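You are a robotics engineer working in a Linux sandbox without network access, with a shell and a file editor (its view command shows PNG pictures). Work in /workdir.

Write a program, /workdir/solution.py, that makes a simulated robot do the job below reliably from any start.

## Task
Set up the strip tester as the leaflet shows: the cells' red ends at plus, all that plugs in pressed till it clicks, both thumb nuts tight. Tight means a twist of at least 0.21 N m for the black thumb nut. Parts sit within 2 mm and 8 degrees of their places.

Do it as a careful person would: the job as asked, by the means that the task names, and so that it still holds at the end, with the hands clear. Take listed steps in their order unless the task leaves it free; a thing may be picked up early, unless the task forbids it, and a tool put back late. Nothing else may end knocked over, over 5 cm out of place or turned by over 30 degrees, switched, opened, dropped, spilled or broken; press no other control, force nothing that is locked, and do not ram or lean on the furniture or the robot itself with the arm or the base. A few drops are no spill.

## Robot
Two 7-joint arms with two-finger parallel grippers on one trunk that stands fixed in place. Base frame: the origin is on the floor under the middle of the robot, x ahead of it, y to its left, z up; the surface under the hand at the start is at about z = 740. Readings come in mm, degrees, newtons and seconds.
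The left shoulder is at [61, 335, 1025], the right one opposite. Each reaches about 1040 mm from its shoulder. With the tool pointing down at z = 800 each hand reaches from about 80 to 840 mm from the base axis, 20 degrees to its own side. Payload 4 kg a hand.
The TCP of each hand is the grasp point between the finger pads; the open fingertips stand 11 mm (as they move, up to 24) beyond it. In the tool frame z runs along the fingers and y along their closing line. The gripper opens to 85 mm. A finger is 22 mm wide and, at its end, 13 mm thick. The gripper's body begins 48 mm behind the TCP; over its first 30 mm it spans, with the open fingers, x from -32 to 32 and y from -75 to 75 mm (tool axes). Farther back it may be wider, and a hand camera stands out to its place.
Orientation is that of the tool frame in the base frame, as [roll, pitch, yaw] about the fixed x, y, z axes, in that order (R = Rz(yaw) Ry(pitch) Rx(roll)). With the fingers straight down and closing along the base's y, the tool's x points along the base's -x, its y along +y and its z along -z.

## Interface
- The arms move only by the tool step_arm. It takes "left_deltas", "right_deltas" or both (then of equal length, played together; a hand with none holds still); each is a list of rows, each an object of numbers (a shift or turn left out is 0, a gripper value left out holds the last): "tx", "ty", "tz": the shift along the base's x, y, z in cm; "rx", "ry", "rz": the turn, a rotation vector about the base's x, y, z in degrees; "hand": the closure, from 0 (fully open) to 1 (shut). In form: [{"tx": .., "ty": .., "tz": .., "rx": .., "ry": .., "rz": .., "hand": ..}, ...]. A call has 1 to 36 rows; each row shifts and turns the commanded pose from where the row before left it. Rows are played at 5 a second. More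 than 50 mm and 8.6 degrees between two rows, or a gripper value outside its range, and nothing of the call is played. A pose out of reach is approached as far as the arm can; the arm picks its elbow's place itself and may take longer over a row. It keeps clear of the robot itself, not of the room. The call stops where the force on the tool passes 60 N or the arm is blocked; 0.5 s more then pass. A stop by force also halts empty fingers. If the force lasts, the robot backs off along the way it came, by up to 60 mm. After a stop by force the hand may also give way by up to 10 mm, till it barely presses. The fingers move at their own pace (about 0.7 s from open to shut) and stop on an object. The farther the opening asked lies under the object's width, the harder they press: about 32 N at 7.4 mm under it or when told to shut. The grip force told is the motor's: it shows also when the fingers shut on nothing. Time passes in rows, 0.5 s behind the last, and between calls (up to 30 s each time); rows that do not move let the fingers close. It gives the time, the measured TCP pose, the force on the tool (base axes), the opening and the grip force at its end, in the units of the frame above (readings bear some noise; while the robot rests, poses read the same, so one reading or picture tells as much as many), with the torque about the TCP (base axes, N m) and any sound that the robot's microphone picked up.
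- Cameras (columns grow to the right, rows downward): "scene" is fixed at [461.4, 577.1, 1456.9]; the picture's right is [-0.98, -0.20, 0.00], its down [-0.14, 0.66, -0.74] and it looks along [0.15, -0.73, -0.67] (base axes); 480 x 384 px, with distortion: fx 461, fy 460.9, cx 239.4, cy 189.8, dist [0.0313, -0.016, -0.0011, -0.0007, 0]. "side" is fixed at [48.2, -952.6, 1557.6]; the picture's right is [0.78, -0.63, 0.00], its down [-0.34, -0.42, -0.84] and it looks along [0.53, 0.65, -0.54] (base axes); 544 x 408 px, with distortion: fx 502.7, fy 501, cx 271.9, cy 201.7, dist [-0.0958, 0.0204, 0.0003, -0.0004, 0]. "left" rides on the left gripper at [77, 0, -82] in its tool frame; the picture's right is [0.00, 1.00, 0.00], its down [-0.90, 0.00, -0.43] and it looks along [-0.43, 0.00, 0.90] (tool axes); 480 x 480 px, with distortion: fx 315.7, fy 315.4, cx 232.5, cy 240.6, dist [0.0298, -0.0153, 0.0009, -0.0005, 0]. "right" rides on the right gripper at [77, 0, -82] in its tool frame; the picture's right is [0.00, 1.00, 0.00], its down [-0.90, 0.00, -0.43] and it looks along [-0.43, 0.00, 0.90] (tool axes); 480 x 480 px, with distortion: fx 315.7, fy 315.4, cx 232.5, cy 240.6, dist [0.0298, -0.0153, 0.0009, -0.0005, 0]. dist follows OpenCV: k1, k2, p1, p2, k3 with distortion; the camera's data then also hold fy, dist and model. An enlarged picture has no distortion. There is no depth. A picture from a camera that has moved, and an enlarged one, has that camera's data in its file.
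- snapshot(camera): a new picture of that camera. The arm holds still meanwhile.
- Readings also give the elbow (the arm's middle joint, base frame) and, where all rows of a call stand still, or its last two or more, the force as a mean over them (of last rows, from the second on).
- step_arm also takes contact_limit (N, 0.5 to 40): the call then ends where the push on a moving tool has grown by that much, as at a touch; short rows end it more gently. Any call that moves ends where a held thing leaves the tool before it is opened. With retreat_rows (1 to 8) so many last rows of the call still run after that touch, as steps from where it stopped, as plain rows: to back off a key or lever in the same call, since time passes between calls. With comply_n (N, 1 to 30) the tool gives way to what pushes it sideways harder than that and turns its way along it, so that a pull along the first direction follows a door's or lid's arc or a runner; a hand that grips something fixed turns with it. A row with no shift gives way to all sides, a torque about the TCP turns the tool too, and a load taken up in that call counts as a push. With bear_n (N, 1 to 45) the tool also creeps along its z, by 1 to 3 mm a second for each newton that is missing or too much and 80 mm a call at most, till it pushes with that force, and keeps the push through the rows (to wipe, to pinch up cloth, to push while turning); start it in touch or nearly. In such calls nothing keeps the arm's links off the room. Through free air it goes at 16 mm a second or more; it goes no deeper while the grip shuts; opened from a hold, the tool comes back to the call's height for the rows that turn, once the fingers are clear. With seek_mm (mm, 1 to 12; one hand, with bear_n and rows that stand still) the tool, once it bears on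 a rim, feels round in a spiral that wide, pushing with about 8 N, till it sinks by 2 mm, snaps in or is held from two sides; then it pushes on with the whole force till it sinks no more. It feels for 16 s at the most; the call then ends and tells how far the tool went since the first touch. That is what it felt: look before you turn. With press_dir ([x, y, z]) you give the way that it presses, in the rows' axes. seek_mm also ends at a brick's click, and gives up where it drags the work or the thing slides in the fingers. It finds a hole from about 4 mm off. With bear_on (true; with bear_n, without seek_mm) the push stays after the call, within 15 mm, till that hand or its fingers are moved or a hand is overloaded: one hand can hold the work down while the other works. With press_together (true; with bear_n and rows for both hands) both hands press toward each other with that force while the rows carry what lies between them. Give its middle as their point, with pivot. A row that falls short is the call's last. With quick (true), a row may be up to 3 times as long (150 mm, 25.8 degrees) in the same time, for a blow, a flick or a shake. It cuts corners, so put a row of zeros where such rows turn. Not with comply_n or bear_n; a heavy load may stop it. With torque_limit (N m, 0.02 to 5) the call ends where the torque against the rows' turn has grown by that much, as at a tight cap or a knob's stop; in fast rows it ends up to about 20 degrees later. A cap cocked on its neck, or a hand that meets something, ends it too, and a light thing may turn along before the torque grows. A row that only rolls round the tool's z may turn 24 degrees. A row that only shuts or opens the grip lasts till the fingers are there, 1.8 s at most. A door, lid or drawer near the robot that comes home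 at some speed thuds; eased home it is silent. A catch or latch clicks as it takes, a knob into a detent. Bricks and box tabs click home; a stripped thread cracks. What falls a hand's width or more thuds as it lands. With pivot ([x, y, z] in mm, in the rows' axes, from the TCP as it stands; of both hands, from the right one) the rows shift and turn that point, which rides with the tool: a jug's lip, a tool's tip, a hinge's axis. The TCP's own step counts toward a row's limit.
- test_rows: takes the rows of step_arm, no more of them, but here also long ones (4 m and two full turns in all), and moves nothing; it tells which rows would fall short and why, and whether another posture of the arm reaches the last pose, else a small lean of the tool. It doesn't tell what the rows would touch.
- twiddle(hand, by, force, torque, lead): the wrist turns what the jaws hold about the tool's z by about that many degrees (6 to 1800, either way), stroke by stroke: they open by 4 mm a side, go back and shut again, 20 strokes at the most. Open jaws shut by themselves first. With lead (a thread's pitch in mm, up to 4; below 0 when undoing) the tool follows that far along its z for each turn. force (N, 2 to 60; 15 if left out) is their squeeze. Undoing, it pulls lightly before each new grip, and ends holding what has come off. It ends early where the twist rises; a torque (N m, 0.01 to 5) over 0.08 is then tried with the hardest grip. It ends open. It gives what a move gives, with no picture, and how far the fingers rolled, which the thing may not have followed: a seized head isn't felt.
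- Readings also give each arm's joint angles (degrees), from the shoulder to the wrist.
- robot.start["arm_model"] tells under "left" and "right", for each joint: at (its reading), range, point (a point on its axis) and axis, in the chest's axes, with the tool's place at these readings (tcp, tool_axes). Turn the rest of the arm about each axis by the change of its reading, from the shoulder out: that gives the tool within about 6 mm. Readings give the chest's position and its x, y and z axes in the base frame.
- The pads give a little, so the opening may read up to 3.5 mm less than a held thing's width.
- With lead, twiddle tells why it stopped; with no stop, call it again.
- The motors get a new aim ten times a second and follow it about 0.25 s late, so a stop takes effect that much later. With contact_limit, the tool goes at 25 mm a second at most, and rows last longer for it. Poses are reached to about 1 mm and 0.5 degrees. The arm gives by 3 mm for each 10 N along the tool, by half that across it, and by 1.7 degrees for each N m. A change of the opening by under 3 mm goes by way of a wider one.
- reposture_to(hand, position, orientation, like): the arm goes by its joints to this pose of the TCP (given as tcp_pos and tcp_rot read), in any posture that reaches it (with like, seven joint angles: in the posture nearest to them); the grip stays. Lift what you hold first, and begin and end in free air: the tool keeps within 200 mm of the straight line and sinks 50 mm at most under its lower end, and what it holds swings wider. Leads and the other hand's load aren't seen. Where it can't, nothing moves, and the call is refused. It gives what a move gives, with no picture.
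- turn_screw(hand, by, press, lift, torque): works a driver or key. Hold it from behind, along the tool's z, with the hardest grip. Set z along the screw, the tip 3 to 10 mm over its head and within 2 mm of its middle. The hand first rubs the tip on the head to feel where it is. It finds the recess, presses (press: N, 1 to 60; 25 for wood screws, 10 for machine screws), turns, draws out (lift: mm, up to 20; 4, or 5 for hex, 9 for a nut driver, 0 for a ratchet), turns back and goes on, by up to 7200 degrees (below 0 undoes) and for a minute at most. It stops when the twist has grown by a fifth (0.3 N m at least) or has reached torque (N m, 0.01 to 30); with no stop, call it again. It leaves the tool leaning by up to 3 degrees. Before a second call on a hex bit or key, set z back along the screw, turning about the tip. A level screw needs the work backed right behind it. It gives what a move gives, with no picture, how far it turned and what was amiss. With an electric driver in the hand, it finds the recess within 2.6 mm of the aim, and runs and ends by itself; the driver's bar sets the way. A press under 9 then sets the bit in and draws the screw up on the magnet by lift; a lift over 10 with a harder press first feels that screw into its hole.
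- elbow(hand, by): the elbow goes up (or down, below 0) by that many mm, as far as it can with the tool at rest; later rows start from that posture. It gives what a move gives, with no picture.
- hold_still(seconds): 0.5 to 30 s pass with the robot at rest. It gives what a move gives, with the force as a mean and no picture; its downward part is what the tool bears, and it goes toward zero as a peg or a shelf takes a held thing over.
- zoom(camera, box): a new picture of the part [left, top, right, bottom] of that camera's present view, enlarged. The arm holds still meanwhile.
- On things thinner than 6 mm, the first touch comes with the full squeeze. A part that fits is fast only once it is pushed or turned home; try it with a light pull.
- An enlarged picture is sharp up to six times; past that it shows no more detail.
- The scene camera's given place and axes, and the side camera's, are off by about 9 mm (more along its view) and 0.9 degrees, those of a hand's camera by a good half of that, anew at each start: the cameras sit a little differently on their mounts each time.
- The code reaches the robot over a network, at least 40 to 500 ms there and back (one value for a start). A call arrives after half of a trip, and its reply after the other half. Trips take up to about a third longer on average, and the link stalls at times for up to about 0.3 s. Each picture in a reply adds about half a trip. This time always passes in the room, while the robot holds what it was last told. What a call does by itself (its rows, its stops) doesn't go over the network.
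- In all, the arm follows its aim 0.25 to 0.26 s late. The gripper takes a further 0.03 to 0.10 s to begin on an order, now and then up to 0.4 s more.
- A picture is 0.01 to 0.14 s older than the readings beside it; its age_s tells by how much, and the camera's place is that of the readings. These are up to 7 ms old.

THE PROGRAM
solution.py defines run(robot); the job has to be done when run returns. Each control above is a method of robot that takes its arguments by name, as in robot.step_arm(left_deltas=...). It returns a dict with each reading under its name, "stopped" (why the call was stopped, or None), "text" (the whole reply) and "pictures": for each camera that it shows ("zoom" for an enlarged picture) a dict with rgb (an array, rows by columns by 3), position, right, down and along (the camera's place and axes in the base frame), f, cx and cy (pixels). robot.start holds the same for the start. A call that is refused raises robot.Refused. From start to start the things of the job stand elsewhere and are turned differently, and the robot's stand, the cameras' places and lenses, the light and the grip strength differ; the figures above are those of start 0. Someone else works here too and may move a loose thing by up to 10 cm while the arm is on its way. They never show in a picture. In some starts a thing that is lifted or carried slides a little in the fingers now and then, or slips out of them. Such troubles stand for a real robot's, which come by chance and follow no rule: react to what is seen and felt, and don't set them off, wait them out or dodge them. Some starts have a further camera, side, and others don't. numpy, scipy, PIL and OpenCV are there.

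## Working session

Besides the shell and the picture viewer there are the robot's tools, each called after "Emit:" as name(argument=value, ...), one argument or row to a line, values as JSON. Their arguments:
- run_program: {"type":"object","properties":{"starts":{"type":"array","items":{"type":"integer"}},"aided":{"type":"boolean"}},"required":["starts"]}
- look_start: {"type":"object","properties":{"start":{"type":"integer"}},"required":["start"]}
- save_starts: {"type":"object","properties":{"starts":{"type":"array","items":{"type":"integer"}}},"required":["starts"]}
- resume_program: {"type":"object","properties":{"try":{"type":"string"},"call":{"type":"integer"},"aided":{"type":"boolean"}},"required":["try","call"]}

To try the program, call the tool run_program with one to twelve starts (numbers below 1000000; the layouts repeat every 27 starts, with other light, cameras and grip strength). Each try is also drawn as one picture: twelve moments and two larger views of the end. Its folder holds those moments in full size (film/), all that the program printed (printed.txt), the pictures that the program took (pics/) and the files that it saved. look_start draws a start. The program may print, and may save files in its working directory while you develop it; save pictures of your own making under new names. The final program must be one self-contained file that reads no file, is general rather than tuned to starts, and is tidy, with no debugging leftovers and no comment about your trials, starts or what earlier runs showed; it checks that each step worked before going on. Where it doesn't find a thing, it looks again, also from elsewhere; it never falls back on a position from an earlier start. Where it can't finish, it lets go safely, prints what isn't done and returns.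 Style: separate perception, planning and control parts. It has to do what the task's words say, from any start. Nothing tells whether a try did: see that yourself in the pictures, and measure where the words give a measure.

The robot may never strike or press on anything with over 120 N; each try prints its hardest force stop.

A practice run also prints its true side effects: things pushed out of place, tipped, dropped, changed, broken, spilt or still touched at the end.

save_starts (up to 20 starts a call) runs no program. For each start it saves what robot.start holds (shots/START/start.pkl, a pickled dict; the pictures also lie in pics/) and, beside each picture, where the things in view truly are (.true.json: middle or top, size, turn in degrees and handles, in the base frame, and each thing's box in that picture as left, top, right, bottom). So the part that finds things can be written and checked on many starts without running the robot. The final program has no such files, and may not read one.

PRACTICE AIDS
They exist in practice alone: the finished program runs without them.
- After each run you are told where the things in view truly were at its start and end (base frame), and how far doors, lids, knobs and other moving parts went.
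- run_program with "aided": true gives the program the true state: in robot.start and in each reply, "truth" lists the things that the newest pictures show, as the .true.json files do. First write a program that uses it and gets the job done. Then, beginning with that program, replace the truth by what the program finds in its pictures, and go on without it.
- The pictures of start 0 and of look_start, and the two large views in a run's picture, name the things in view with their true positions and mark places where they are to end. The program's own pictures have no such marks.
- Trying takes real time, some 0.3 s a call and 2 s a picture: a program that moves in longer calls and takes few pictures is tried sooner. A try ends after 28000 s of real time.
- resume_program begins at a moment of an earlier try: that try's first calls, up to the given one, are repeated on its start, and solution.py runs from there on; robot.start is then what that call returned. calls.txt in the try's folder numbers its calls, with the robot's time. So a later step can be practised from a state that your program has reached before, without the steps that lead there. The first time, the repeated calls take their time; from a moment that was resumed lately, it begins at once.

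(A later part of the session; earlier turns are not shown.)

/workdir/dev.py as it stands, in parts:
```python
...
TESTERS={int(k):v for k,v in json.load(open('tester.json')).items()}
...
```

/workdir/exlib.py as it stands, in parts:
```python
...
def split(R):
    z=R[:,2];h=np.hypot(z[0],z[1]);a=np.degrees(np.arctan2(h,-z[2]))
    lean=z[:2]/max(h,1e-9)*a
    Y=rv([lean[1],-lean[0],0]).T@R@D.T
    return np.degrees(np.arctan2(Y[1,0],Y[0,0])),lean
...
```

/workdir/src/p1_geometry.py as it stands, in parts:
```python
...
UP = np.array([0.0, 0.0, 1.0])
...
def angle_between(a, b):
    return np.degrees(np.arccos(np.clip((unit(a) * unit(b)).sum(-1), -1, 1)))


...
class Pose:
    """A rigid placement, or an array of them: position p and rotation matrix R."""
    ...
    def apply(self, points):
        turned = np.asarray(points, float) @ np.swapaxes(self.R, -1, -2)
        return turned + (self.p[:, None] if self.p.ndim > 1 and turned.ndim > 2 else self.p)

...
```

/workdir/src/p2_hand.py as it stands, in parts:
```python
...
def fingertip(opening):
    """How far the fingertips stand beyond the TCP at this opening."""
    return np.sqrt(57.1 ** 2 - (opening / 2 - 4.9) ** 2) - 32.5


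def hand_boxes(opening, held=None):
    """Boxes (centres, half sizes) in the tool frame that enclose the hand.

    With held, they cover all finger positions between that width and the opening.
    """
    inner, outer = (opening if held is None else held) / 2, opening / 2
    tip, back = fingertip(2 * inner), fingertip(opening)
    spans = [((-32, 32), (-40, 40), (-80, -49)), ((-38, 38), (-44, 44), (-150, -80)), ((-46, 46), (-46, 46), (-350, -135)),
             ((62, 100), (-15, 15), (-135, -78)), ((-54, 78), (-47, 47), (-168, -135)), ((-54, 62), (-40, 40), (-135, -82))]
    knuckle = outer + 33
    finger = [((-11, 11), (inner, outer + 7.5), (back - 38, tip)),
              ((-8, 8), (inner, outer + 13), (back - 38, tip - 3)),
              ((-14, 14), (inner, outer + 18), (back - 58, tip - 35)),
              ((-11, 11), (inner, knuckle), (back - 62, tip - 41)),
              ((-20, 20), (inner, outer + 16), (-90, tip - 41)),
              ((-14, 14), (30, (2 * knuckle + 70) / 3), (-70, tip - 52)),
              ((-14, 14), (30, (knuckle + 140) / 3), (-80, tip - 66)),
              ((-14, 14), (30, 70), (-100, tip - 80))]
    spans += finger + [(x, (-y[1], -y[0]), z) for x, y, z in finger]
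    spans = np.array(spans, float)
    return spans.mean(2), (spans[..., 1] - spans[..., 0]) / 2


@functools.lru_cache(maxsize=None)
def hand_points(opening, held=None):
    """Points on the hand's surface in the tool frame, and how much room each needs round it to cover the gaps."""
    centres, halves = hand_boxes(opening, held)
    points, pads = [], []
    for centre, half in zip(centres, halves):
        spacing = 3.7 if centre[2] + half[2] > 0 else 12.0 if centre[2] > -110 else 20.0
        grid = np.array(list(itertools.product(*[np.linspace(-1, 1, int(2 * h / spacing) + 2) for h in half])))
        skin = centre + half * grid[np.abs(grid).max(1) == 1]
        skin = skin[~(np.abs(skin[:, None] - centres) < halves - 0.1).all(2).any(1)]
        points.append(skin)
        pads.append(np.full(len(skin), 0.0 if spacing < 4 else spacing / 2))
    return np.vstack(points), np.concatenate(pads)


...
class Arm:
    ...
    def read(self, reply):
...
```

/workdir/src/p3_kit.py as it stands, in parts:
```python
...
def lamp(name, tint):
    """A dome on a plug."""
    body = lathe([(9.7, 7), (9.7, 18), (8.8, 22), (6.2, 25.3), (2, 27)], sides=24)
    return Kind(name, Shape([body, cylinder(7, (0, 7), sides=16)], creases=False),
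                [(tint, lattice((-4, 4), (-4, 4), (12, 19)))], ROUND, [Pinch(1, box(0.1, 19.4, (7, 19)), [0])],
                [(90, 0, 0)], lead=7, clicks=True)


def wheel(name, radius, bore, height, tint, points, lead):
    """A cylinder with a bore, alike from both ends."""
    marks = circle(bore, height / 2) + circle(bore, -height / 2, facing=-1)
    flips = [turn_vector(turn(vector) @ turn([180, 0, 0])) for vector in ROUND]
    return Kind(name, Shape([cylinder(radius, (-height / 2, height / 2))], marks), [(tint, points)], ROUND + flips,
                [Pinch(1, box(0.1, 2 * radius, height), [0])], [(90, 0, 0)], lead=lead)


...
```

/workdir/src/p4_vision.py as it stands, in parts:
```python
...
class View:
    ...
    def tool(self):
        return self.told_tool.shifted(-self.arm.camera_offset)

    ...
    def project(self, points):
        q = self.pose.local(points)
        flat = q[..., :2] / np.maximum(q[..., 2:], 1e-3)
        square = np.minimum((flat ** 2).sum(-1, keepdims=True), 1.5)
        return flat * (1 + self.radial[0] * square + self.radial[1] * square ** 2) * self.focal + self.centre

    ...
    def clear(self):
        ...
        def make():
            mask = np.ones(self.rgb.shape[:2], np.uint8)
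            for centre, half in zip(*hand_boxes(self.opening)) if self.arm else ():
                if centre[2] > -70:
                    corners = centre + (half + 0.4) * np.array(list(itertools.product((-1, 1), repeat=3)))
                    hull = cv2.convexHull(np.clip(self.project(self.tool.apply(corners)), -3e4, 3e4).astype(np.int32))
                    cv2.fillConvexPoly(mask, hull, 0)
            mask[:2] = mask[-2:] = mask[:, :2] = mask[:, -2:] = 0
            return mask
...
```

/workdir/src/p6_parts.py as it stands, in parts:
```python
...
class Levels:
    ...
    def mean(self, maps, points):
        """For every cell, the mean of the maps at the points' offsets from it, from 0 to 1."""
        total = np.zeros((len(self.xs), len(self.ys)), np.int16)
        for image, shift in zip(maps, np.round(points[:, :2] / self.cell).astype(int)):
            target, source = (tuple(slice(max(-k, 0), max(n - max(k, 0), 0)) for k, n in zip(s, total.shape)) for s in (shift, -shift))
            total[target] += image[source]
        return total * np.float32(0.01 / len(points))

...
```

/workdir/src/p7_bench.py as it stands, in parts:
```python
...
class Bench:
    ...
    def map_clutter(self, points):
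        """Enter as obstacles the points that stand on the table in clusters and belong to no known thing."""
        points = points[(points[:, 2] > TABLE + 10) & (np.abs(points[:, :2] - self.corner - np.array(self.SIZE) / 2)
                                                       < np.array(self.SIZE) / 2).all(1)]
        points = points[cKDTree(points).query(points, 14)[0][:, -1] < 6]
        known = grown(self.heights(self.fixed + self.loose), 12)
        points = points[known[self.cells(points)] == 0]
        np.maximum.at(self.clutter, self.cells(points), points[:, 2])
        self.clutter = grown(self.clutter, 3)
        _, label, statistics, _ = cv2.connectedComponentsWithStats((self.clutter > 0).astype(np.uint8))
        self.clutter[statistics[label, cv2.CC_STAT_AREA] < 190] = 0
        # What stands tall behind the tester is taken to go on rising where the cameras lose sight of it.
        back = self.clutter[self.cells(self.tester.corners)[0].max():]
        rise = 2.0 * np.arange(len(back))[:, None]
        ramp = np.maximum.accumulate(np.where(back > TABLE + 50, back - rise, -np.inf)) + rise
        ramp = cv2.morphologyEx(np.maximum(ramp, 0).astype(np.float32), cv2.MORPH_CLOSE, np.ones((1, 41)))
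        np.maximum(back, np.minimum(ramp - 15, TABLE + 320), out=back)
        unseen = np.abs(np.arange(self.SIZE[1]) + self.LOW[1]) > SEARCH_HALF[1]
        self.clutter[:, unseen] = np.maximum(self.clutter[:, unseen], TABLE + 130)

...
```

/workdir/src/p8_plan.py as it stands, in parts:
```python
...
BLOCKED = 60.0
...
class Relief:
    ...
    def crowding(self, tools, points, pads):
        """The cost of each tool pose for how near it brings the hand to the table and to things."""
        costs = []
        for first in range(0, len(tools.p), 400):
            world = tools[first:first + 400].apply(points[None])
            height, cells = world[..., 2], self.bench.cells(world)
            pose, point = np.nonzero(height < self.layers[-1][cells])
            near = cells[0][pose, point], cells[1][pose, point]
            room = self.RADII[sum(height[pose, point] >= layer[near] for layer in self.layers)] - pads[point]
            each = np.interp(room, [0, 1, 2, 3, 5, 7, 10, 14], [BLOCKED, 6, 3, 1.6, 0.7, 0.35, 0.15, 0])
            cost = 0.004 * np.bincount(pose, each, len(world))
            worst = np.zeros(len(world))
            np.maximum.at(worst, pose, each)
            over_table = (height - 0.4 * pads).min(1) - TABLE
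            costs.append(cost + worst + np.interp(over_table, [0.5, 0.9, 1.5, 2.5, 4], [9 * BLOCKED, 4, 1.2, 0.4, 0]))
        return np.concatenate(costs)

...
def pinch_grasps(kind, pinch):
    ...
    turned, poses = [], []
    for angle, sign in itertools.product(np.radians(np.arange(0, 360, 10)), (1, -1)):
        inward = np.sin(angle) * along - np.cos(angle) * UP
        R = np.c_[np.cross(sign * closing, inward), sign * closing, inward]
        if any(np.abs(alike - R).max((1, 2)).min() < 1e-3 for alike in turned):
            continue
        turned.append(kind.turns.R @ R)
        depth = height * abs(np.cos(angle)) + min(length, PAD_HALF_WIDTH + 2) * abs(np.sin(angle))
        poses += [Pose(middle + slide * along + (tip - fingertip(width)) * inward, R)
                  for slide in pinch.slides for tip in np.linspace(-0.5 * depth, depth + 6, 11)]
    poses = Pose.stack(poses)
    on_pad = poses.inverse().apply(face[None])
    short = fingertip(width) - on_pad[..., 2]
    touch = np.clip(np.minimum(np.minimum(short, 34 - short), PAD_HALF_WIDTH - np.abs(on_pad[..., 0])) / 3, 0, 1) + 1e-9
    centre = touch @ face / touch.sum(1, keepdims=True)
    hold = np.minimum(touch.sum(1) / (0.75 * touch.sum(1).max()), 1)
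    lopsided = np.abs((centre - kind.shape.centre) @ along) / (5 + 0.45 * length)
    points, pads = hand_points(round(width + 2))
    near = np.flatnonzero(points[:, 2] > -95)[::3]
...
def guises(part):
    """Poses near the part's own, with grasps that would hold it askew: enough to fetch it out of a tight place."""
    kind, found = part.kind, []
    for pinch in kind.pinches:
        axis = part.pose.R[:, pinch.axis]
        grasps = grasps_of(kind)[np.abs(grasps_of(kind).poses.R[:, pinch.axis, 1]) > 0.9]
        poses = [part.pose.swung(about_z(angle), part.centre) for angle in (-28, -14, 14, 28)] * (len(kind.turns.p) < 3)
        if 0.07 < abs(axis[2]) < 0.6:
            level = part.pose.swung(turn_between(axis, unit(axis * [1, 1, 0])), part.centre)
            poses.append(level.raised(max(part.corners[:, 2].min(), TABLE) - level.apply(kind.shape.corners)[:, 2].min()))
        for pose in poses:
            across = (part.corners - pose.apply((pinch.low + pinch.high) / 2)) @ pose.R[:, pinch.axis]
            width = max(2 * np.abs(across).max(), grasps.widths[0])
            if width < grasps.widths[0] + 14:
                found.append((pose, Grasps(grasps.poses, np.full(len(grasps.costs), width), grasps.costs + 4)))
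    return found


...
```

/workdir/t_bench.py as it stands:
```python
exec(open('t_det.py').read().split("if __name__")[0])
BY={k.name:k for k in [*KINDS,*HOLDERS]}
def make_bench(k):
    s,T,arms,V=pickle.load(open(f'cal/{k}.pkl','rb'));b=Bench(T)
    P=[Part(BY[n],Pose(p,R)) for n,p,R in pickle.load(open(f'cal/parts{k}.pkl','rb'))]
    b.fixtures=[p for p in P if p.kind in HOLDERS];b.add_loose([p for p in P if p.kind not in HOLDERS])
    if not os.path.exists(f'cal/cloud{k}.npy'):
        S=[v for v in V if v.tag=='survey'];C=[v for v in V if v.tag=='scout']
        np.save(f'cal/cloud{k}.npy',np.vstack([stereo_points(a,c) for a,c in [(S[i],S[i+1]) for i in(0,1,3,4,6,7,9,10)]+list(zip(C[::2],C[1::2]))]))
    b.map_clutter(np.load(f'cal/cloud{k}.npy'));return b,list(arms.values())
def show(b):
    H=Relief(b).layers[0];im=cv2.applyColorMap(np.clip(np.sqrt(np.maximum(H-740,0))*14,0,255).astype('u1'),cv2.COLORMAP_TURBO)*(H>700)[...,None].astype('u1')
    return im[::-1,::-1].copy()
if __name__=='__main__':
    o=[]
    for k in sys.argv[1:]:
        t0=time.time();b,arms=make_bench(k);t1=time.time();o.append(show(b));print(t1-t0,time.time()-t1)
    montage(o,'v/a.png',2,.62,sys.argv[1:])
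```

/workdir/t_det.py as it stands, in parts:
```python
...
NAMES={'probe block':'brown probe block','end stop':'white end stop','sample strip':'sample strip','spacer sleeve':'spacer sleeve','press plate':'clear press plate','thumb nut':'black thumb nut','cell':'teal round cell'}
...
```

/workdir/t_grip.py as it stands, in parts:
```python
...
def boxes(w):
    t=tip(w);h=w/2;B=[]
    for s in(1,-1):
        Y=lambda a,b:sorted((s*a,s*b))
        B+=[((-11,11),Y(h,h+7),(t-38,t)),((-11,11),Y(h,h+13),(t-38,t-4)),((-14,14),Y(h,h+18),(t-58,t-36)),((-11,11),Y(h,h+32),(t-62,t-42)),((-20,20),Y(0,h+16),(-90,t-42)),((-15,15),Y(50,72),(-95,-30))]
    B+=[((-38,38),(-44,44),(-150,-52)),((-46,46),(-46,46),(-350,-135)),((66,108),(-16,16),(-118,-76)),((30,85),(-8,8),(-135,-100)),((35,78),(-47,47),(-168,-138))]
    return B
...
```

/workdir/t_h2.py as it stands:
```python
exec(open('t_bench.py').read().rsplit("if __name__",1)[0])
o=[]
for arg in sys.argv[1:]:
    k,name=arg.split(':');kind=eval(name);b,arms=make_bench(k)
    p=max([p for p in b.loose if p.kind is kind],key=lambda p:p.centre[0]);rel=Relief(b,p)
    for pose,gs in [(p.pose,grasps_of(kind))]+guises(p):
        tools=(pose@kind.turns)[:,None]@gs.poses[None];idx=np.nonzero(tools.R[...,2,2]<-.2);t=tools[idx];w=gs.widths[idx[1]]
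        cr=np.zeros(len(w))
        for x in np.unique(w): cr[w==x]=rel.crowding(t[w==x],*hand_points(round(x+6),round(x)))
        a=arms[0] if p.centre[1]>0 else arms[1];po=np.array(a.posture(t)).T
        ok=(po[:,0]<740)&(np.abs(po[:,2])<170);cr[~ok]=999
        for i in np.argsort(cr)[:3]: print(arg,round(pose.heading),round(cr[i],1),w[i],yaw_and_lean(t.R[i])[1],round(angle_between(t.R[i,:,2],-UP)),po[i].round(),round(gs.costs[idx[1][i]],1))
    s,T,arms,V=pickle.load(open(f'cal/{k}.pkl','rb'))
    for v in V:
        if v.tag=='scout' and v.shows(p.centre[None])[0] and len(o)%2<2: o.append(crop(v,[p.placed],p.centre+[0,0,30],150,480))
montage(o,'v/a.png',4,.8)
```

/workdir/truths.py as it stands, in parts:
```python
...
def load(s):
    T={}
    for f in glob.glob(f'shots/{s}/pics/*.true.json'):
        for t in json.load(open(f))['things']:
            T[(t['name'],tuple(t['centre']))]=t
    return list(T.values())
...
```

View /workdir/v/a.png

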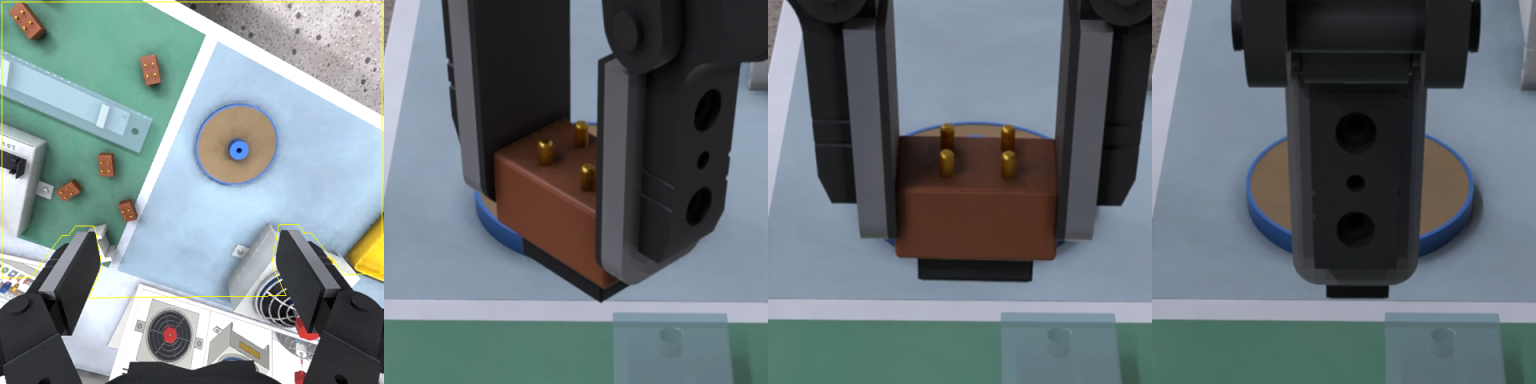

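```bash
cd /workdir && export OMP_NUM_THREADS=1 OPENBLAS_NUM_THREADS=1; python3 - <<'E'
s=open('src/p2_hand.py').read()
a=s.index('def hand_boxes');b=s.index('@functools.lru_cache(maxsize=None)\ndef hand_points')
s=s[:a]+'''# Boxes in the tool frame, as ranges of x, y and z, that enclose the gripper's body, the wrist and the camera.
HAND_BOXES = [((-32, 32), (-40, 40), (-80, -49)), ((-38, 38), (-44, 44), (-150, -80)), ((-46, 46), (-46, 46), (-350, -135)),
              ((62, 100), (-15, 15), (-135, -78)), ((-54, 78), (-47, 47), (-168, -135)), ((-54, 62), (-40, 40), (-135, -82))]


def finger_boxes(opening, held=None):
    """Boxes that enclose the fingers. With held, they cover all positions between that width and the opening."""
    inner, outer = (opening if held is None else held) / 2, opening / 2
    tip, back, knuckle = fingertip(2 * inner), fingertip(opening), outer + 33
    finger = [((-11, 11), (inner, outer + 7.5), (back - 38, tip)),
              ((-8, 8), (inner, outer + 13), (back - 38, tip - 3)),
              ((-14, 14), (inner, outer + 18), (back - 58, tip - 35)),
              ((-11, 11), (inner, knuckle), (back - 62, tip - 41)),
              ((-20, 20), (inner, outer + 16), (-90, tip - 41)),
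              ((-14, 14), (30, (2 * knuckle + 70) / 3), (-70, tip - 52)),
              ((-14, 14), (30, (knuckle + 140) / 3), (-80, tip - 66)),
              ((-14, 14), (30, 70), (-100, tip - 80))]
    return finger + [(x, (-y[1], -y[0]), z) for x, y, z in finger]


'''+s[b:]
s=s.replace("    centres, halves = hand_boxes(opening, held)\n","    boxes = np.array(HAND_BOXES + finger_boxes(opening, held), float)\n    centres, halves = boxes.mean(2), np.ptp(boxes, axis=2) / 2\n")
open('src/p2_hand.py','w').write(s)
s=open('src/p4_vision.py').read()
a=s.index("            for centre, half in zip(*hand_boxes");b=s.index("            mask[:2] = mask[-2:]")
s=s[:a]+'''            for spans in finger_boxes(self.opening) if self.arm else ():
                corners = list(itertools.product(*[(max(low - 0.4, -75), high + 0.4) for low, high in spans]))
                pixels = np.clip(self.project(self.tool.apply(corners)), -3e4, 3e4)
                cv2.fillConvexPoly(mask, cv2.convexHull(pixels.astype(np.int32)), 0)
'''+s[b:]
open('src/p4_vision.py','w').write(s)
s=open('src/p8_plan.py').read()
a=s.index("            room = self.RADII[");b=s.index("            cost = 0.004")
s=s[:a]+'''            room = self.RADII[sum(height[pose, point] >= layer[near] for layer in self.layers)]
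            each = np.interp(room - pads[point], [-9, -4, 0, 1, 2, 3, 5, 7, 10, 14], [45, 22, 9, 6, 3, 1.6, 0.7, 0.35, 0.15, 0])
            each[room == 0] = BLOCKED
'''+s[b:]
s=s.replace("for angle in (-28, -14, 14, 28)]","for angle in (-28, -20, -12, 12, 20, 28)]")
open('src/p8_plan.py','w').write(s)
s=open('src/p7_bench.py').read()
s=s.replace('''        self.clutter[statistics[label, cv2.CC_STAT_AREA] < 190] = 0
''','''        self.clutter[statistics[label, cv2.CC_STAT_AREA] < 190] = 0
        self.clutter = cv2.erode(self.clutter, np.ones((5, 5)))
''')
open('src/p7_bench.py','w').write(s)
s=open('t_h2.py').read()
s=s.replace("for i in np.argsort(cr)[:3]:","ln=angle_between(t.R[:,:,2],-UP).round(-1)\n        for i in [np.flatnonzero(ln==l)[cr[ln==l].argmin()] for l in (40,50,60,70) if (ln==l).any()]:")
open('t_h2.py','w').write(s)
E
python3 t_h2.py 1:NUT 11:STOP | grep -v 999; python3 - <<'E'
exec(open('t_det.py').read().split("if __name__")[0])
for s in range(27):
    T=np.array(TESTERS[s]);print(s,T,[(t['name'][-5:],np.round(np.array(t['centre'][:2])-T).astype(int).tolist()) for t in load(s) if t['name'] in NAMES.values() and (t['centre'][0]-T[0]>85 or abs(t['centre'][1]-T[1])>345)])
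E
```

```text
1:NUT -3 66.5 27.6 [39.95 -1.9 ] 40 [657.  21. 137.] 2.0
1:NUT -3 605.1 27.6 [49.94 -2.37] 50 [622.  14.  69.] 1.1
1:NUT -3 604.6 27.6 [59.93 -2.85] 60 [598.  27.  27.] 1.3
1:NUT -3 605.6 27.6 [69.92 -3.32] 70 [ 588.   42. -165.] 1.7
11:STOP -44 66.4 48.0 [ 28.65 -27.91] 40 [737.  60.  49.] 0.0
11:STOP -44 72.3 48.0 [ 35.81 -34.89] 50 [710.  40.  77.] 0.1
11:STOP -44 79.2 48.0 [ 42.98 -41.87] 60 [692.  38. 105.] 0.1
11:STOP -44 97.7 48.0 [ 50.14 -48.85] 70 [676.  45. 127.] 1.6
11:STOP -56 93.0 52.77261218035443 [ 27.78 -41.58] 50 [740.  64.  72.] 6.7
11:STOP -56 94.5 52.77261218035443 [ 33.33 -49.89] 60 [739.  60.  82.] 4.0
11:STOP -56 126.0 52.77261218035443 [ 38.89 -58.21] 70 [728.  58. 103.] 5.6
11:STOP -32 61.1 52.77261217984603 [ 33.83 -21.35] 40 [716.  39.  42.] 4.0
11:STOP -32 63.8 52.77261217984603 [ 42.28 -26.68] 50 [683.  24.  76.] 4.0
11:STOP -32 67.3 52.77261217984603 [ 50.74 -32.02] 60 [660.  25. 121.] 4.0
11:STOP -32 78.3 52.77261217984603 [ 59.2  -37.36] 70 [636.  38. 148.] 5.6
11:STOP -24 22.4 54.68180981339841 [ 36.47 -16.43] 40 [706.  32.  29.] 4.0
11:STOP -24 61.5 54.68180981339841 [ 45.59 -20.54] 50 [670.  15.  70.] 4.0
11:STOP -24 63.0 54.68180981339841 [ 54.7  -24.65] 60 [645.  19. 138.] 4.0
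11:STOP -24 69.4 54.68180981339841 [ 63.82 -28.75] 70 [618.  36. 161.] 5.6
11:STOP -16 6.1 55.526688218343345 [ 38.4 -11.2] 40 [ 683.   24. -168.] 6.4
11:STOP -16 6.1 55.526688218343345 [ 48.   -13.99] 50 [ 645.    5. -110.] 6.6
11:STOP -16 12.6 55.526688218343345 [ 57.6  -16.79] 60 [624.  17. 166.] 4.9
11:STOP -16 563.0 55.526688218343345 [ 67.2  -19.59] 70 [608.  35.  -6.] 5.8
0 [775 -90] []
1 [725 110] [(' stop', [-18, 346]), ('leeve', [47, -358]), ('b nut', [188, -291])]
2 [725 -40] []
3 [625 -40] [('leeve', [109, -269]), ('b nut', [19, -360])]
4 [625  10] [('b nut', [156, -243])]
5 [625  10] [('b nut', [90, -274])]
6 [ 475 -140] [('b nut', [90, -160])]
7 [625  60] [('b nut', [106, -181])]
8 [675 -40] [('leeve', [1, -373]), ('block', [111, 291]), ('b nut', [89, -213])]
9 [625  60] [('b nut', [108, -193])]
10 [725 -40] [(' stop', [88, 285])]
11 [725 -90] [(' stop', [220, 238])]
12 [625 -40] [(' stop', [13, 358]), (' stop', [101, 274])]
13 [675  10] [('leeve', [-1, -352]), ('block', [137, 297])]
14 [725 110] [(' stop', [11, 349]), ('b nut', [97, -294])]
15 [725 110] [('block', [-266, 384])]
16 [625 -90] []
17 [725 110] []
18 [625 110] [('block', [-37, 347]), ('b nut', [127, -294])]
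19 [725 110] []
20 [675  10] [(' stop', [87, 195]), ('b nut', [91, -190])]
21 [725  10] [('leeve', [134, -240]), ('b nut', [91, -240])]
22 [675 -40] [('b nut', [103, -300])]
23 [675 -40] []
24 [575  60] [('leeve', [193, -237]), ('b nut', [99, -200]), ('b nut', [183, -293])]
25 [675 -40] [('b nut', [62, -368])]
26 [675  60] [('leeve', [106, -147]), ('leeve', [159, -277]), ('block', [-43, 367]), ('block', [101, -215])]
```

```bash
cd /workdir && export OMP_NUM_THREADS=1 OPENBLAS_NUM_THREADS=1; sed -i 's/\[Pinch(1, box(0.1, 19.4, (7, 19)), \[0\])\]/[Pinch(1, box(0.1, 19.4, (7, 19)), (-6, 0, 6))]/; s/\[Pinch(1, box(0.1, 2 \* radius, height), \[0\])\]/[Pinch(1, box(0.1, 2 * radius, height), (-8, 0, 8))]/' src/p3_kit.py; python3 t_h2.py 1:NUT | grep -v 999; head -40 runs/012_start4/log.txt | cut -c1-170; grep -n -i "twid\|nut" runs/011_start4/log.txt | cut -c1-260 | tail -12
```

```text
1:NUT -3 66.5 27.6 [39.95 -1.9 ] 40 [657.  21. 137.] 2.0
1:NUT -3 398.7 27.6 [49.94 -2.37] 50 [ 629.   14. -106.] 0.0
1:NUT -3 604.5 27.6 [59.93 -2.85] 60 [597.  27.  26.] 2.0
1:NUT -3 605.6 27.6 [69.92 -3.32] 70 [ 588.   42. -165.] 1.7
hand t 495.6 r [659.6 -95.1 842.9] -60.3 [-0.  -0.1] F [-1.5  0.1  0.2] T [-0.04, 0.0, -0.02] w 27.6 33.0  []
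spin 3 -57.4 [0.02, -0.01, -0.12] [-1.  -3.2  0.8] None ['right_mean force: [-1.14, -1.96, 0.14]']
spin 3 -54.5 [-0.01, 0.05, -0.06] [ 0.2 -1.6 -0.1] None ['right_mean force: [-0.18, -0.73, 0.21]']
spin 3 -51.5 [0.0, -0.08, -0.03] [-2.  -0.4 -0.4] None ['right_mean force: [-2.12, -0.26, 0.46]']
spin 3 -48.4 [-0.01, -0.01, -0.07] [ 0.6 -0.2  0.6] None ['right_mean force: [-0.14, -0.36, 0.05]']
spin 3 -45.2 [0.03, -0.06, -0.02] [-3.6 -0.8  0.3] None ['right_mean force: [-2.54, -0.86, 0.61]']
spin 3 -42.3 [-0.02, -0.01, -0.05] [ 0.7 -0.2  1.3] None ['right_mean force: [-0.23, 0.05, 0.04]']
spin 30 -11.9 [0.12, 0.01, -0.02] [-2.1 -0.6  0.6] None ['right_mean force: [-3.05, -0.86, 0.4]']
None t 508.4 r [659.7 -95.  842.8] -54.9 [-0. -0.] F [ 1.1  0.2 -0.9] T [-0.16, 0.05, -0.02] w 27.6 32.3 stopped in row 7 (right hand): the torque grew by the amount aske
spin -90 -54.9 [-0.16, 0.05, -0.02] [ 1.1  0.2 -0.9] stopped in row 7 (right hand): the torque grew by the amount asked; the commanded pose is now the measured one []
spin 0 -54.9 [-0.14, 0.14, -0.06] [1.7 0.1 0.2] None ['right_mean force: [1.31, 0.2, 0.09]']
spin -3 -57.6 [-0.07, 0.15, 0.06] [0.3 0.5 0.3] None ['right_mean force: [0.69, 0.18, 0.17]']
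spin -3 -60.3 [0.01, -0.02, 0.2] [-0.1  0.5  0.3] None ['right_mean force: [-0.01, -0.29, 0.34]']
spin -3 -63.0 [0.08, -0.1, 0.17] [-0.4  0.4  0.5] None ['right_mean force: [-0.11, -0.65, 0.31]']
spin -3 -66.1 [0.0, -0.09, 0.3] [-0.1  0.5  0.1] None ['right_mean force: [0.04, -0.28, 0.31]']
spin -3 -69.0 [-0.08, 0.07, 0.36] [0.4 0.4 1.3] None ['right_mean force: [0.14, -0.14, 0.13]']
spin -3 -71.9 [0.0, 0.12, 0.38] [ 0.6 -0.1  0.6] None ['right_mean force: [0.13, -0.37, 0.22]']
spin -3 -74.8 [0.03, -0.05, 0.44] [-0.4 -0.2  0. ] None ['right_mean force: [0.19, -0.4, 0.34]']
spin -3 -77.7 [-0.02, 0.03, 0.45] [ 1.   0.3 -0.7] None ['right_mean force: [0.13, 0.22, 0.06]']
spin -3 -80.9 [0.02, -0.04, 0.41] [ 0.2 -1.2 -0.7] None ['right_mean force: [0.18, -0.16, 0.13]']
spin -3 -84.1 [-0.04, 0.14, 0.33] [0.1 0.1 0.9] None ['right_mean force: [0.32, 0.34, 0.07]']
spin -3 -87.1 [-0.04, 0.03, 0.35] [0.9 0.4 0.9] None ['right_mean force: [-0.06, -0.45, 0.14]']
spin -3 -90.2 [-0.06, -0.04, 0.29] [-0.5  1.2  0.4] None ['right_mean force: [-0.49, -0.27, -0.18]']
spin -3 -93.1 [-0.01, 0.06, 0.26] [-0.7 -1.  -0.5] None ['right_mean force: [-0.92, -0.17, -0.02]']
spin -3 -96.2 [0.04, 0.04, 0.17] [-1.3 -0.4 -0.3] None ['right_mean force: [-0.4, -0.08, -0.03]']
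spin -3 -99.5 [0.01, 0.19, 0.13] [-2.   0.1  0. ] None ['right_mean force: [-2.64, -0.43, 0.33]']
spin -3 -102.5 [-0.01, 0.09, 0.09] [-1.8 -1.6 -0.6] None ['right_mean force: [-1.88, -1.82, 0.04]']
spin -3 -105.3 [-0.02, 0.08, 0.15] [-4.1 -3.   0. ] None ['right_mean force: [-3.37, -2.8, 0.27]']
spin -3 -108.2 [-0.01, -0.09, 0.3] [-3.6 -2.7 -1.5] None ['right_mean force: [-3.47, -2.1, 0.1]']
spin -3 -111.0 [-0.11, 0.03, 0.28] [1.1 3.1 0.1] None ['right_mean force: [0.61, 0.32, 0.27]']
spin -3 -113.9 [-0.03, -0.06, 0.36] [ 0.2  1.8 -0.6] None ['right_mean force: [1.32, 2.25, -0.19]']
spin -3 -116.8 [0.01, -0.06, 0.42] [ 1.1  3.4 -0.5] None ['right_mean force: [1.32, 2.52, 0.1]']
spin -3 -119.9 [-0.11, -0.11, 0.36] [-1.   3.5 -0.2] None ['right_mean force: [-1.32, 3.6, 0.0]']
hand t 542.7 r [659.7 -94.6 842.5] -120.5 [ 0.3 -0.2] F [-0.6 -1.3  0.2] T [-0.01, -0.01, 0.02] w 40.2 0.0  []
{'name': 'teal round cell', 'centre': [620.0, -185.0, 747.0], 'size': [50.0, 14.0, 14.0], 'yaw': 103.0, 'tilt': 0, 'foot_top_z': [740.0, 754.0]}
   err [ 0.7  2.4 -0.8] [-0.2  0.1  0.2] [ 25.2  51.3  20.2  75.7 -18.7  56.3 -78.4]
down cell t 553.9 r [ 620.3 -186.1  767.2] 102.9 [-0.   0.2] F [ 0.2 -0.4  0.4] T [-0.05, 0.01, 0.01] w 24.5 0.0  []
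shut t 555.1 r [ 620.2 -186.2  767. ] 102.9 [-0.   0.2] F [-0.4 -0.5  0.5] T [0.02, 0.01, 0.0] w 14.6 33.2  []
lift t 556.6 r [ 620.3 -186.   836.6] 102.9 [-0.   0.2] F [0.6 0.9 0.1] T [0.0, 0.02, 0.0] w 14.6 32.8  []
   err [-1.9 -0.6 -1.2] [-0.3 -0.1  0. ] [ 30.1  58.1 -15.6  54.8  14.4  68.8  46.2]
62:down nut t 364.0 r [ 691.  -217.1  767.2] -90.2 [0.1 0.1] F [-0.2  0.  -0.4] T [0.0, -0.03, 0.01] w 38.2 0.1  []
66:above nut t 370.5 r [660.2 -94.4 867.5] -89.7 [-0.1 -0. ] F [-0.6 -0.2 -0.4] T [0.03, 0.05, -0.01] w 27.7 33.1  []
70:[{'name': 'black thumb nut', 'centre': [659.0, -94.0, 827.0], 'size': [28.0, 28.0, 15.0], 'yaw': 22.0, 'tilt': 0, 'foot_top_z': [820.0, 835.0]}, {'name': 'black thumb nut', 'centre': [781.0, -233.0, 747.0], 'size': [28.0, 28.0, 15.0], 'yaw': 176.0, 'tilt': 
72:[{'name': 'black thumb nut', 'centre': [659.0, -94.0, 825.0], 'size': [28.0, 28.0, 15.0], 'yaw': 18.0, 'tilt': 0, 'foot_top_z': [817.0, 832.0]}, {'name': 'black thumb nut', 'centre': [781.0, -233.0, 747.0], 'size': [28.0, 28.0, 15.0], 'yaw': 176.0, 'tilt': 
74:[{'name': 'black thumb nut', 'centre': [659.0, -94.0, 822.0], 'size': [28.0, 28.0, 15.0], 'yaw': 25.0, 'tilt': 0, 'foot_top_z': [815.0, 830.0]}, {'name': 'black thumb nut', 'centre': [781.0, -233.0, 747.0], 'size': [28.0, 28.0, 15.0], 'yaw': 176.0, 'tilt': 
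```

```bash
cd /workdir && export OMP_NUM_THREADS=1 OPENBLAS_NUM_THREADS=1; python3 - <<'E'
s=open('src/p8_plan.py').read()
s=s.replace("""        poses += [Pose(middle + slide * along + (tip - fingertip(width)) * inward, R)
                  for slide in pinch.slides for tip in np.linspace(-0.5 * depth, depth + 6, 11)]
""","""        for slide in pinch.slides:
            past = (slide - np.clip(slide, -length, length)) * np.sin(angle)
            poses += [Pose(middle + slide * along + (tip - past - fingertip(width)) * inward, R)
                      for tip in np.linspace(-0.5 * depth, depth + 6, 11)]
""")
open('src/p8_plan.py','w').write(s)
E
python3 t_h2.py 1:NUT | grep -v 999; (python3 t_plan.py 1  > /tmp/a.txt 2>&1 &  python3 t_plan.py 11 >/tmp/b.txt 2>&1; wait); cat /tmp/a.txt /tmp/b.txt
```

```text
1:NUT -3 66.5 27.6 [39.95 -1.9 ] 40 [657.  21. 137.] 2.0
1:NUT -3 65.3 27.6 [49.94 -2.37] 50 [ 625.   14. -107.] 1.1
1:NUT -3 65.8 27.6 [59.93 -2.85] 60 [ 599.   26. -153.] 1.3
1:NUT -3 605.1 27.6 [69.92 -3.32] 70 [ 588.   42. -165.] 1.6
layout 1 [725. 110.]: bloL3.7/20°w30 bloL4.0/10°w30 bloL3.5/10°w30 bloL3.3/10°w30 bloL3.5/10°w30 bloL4.9/20°w30 stoL1.2/10°w48 stoL3.9/20°w48 strL3.1/10°w34 sleL3.6/30°w17 sleR4.2/40°w17 plaL3.3/20°w48 nutR1.6/20°w28 [put2 q0.5 tip0 lean50]nutR71.2/50°w28 celL5.2/24°w14 celL4.8/15°w14 fusL1.5/3°w24 relR1.4/20°w28 lamL1.3/0°w19 lamL1.1/10°w19 95 s
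layout 11 [725. -90.]: bloR3.7/20°w30 bloR3.8/20°w30 bloR3.3/10°w30 bloR3.0/10°w30 bloR3.2/10°w30 bloR*8.8/10°w18 bloR2.3/10°w30 stoR1.7/20°w48 [put1 q1.4 tip0 lean40]stoL*22.2/40°w56 stoR2.6/30°w48 strR3.6/11°w34 sleR3.5/40°w17 sleL4.2/40°w17 plaR2.4/20°w48 nutR0.4/10°w28 nutR0.9/20°w28 celR1.3/5°w14 celR3.0/7°w14 fusR0.6/0°w24 relR0.3/0°w28 lamR0.7/0°w19 lamR0.7/0°w19 104 s
```

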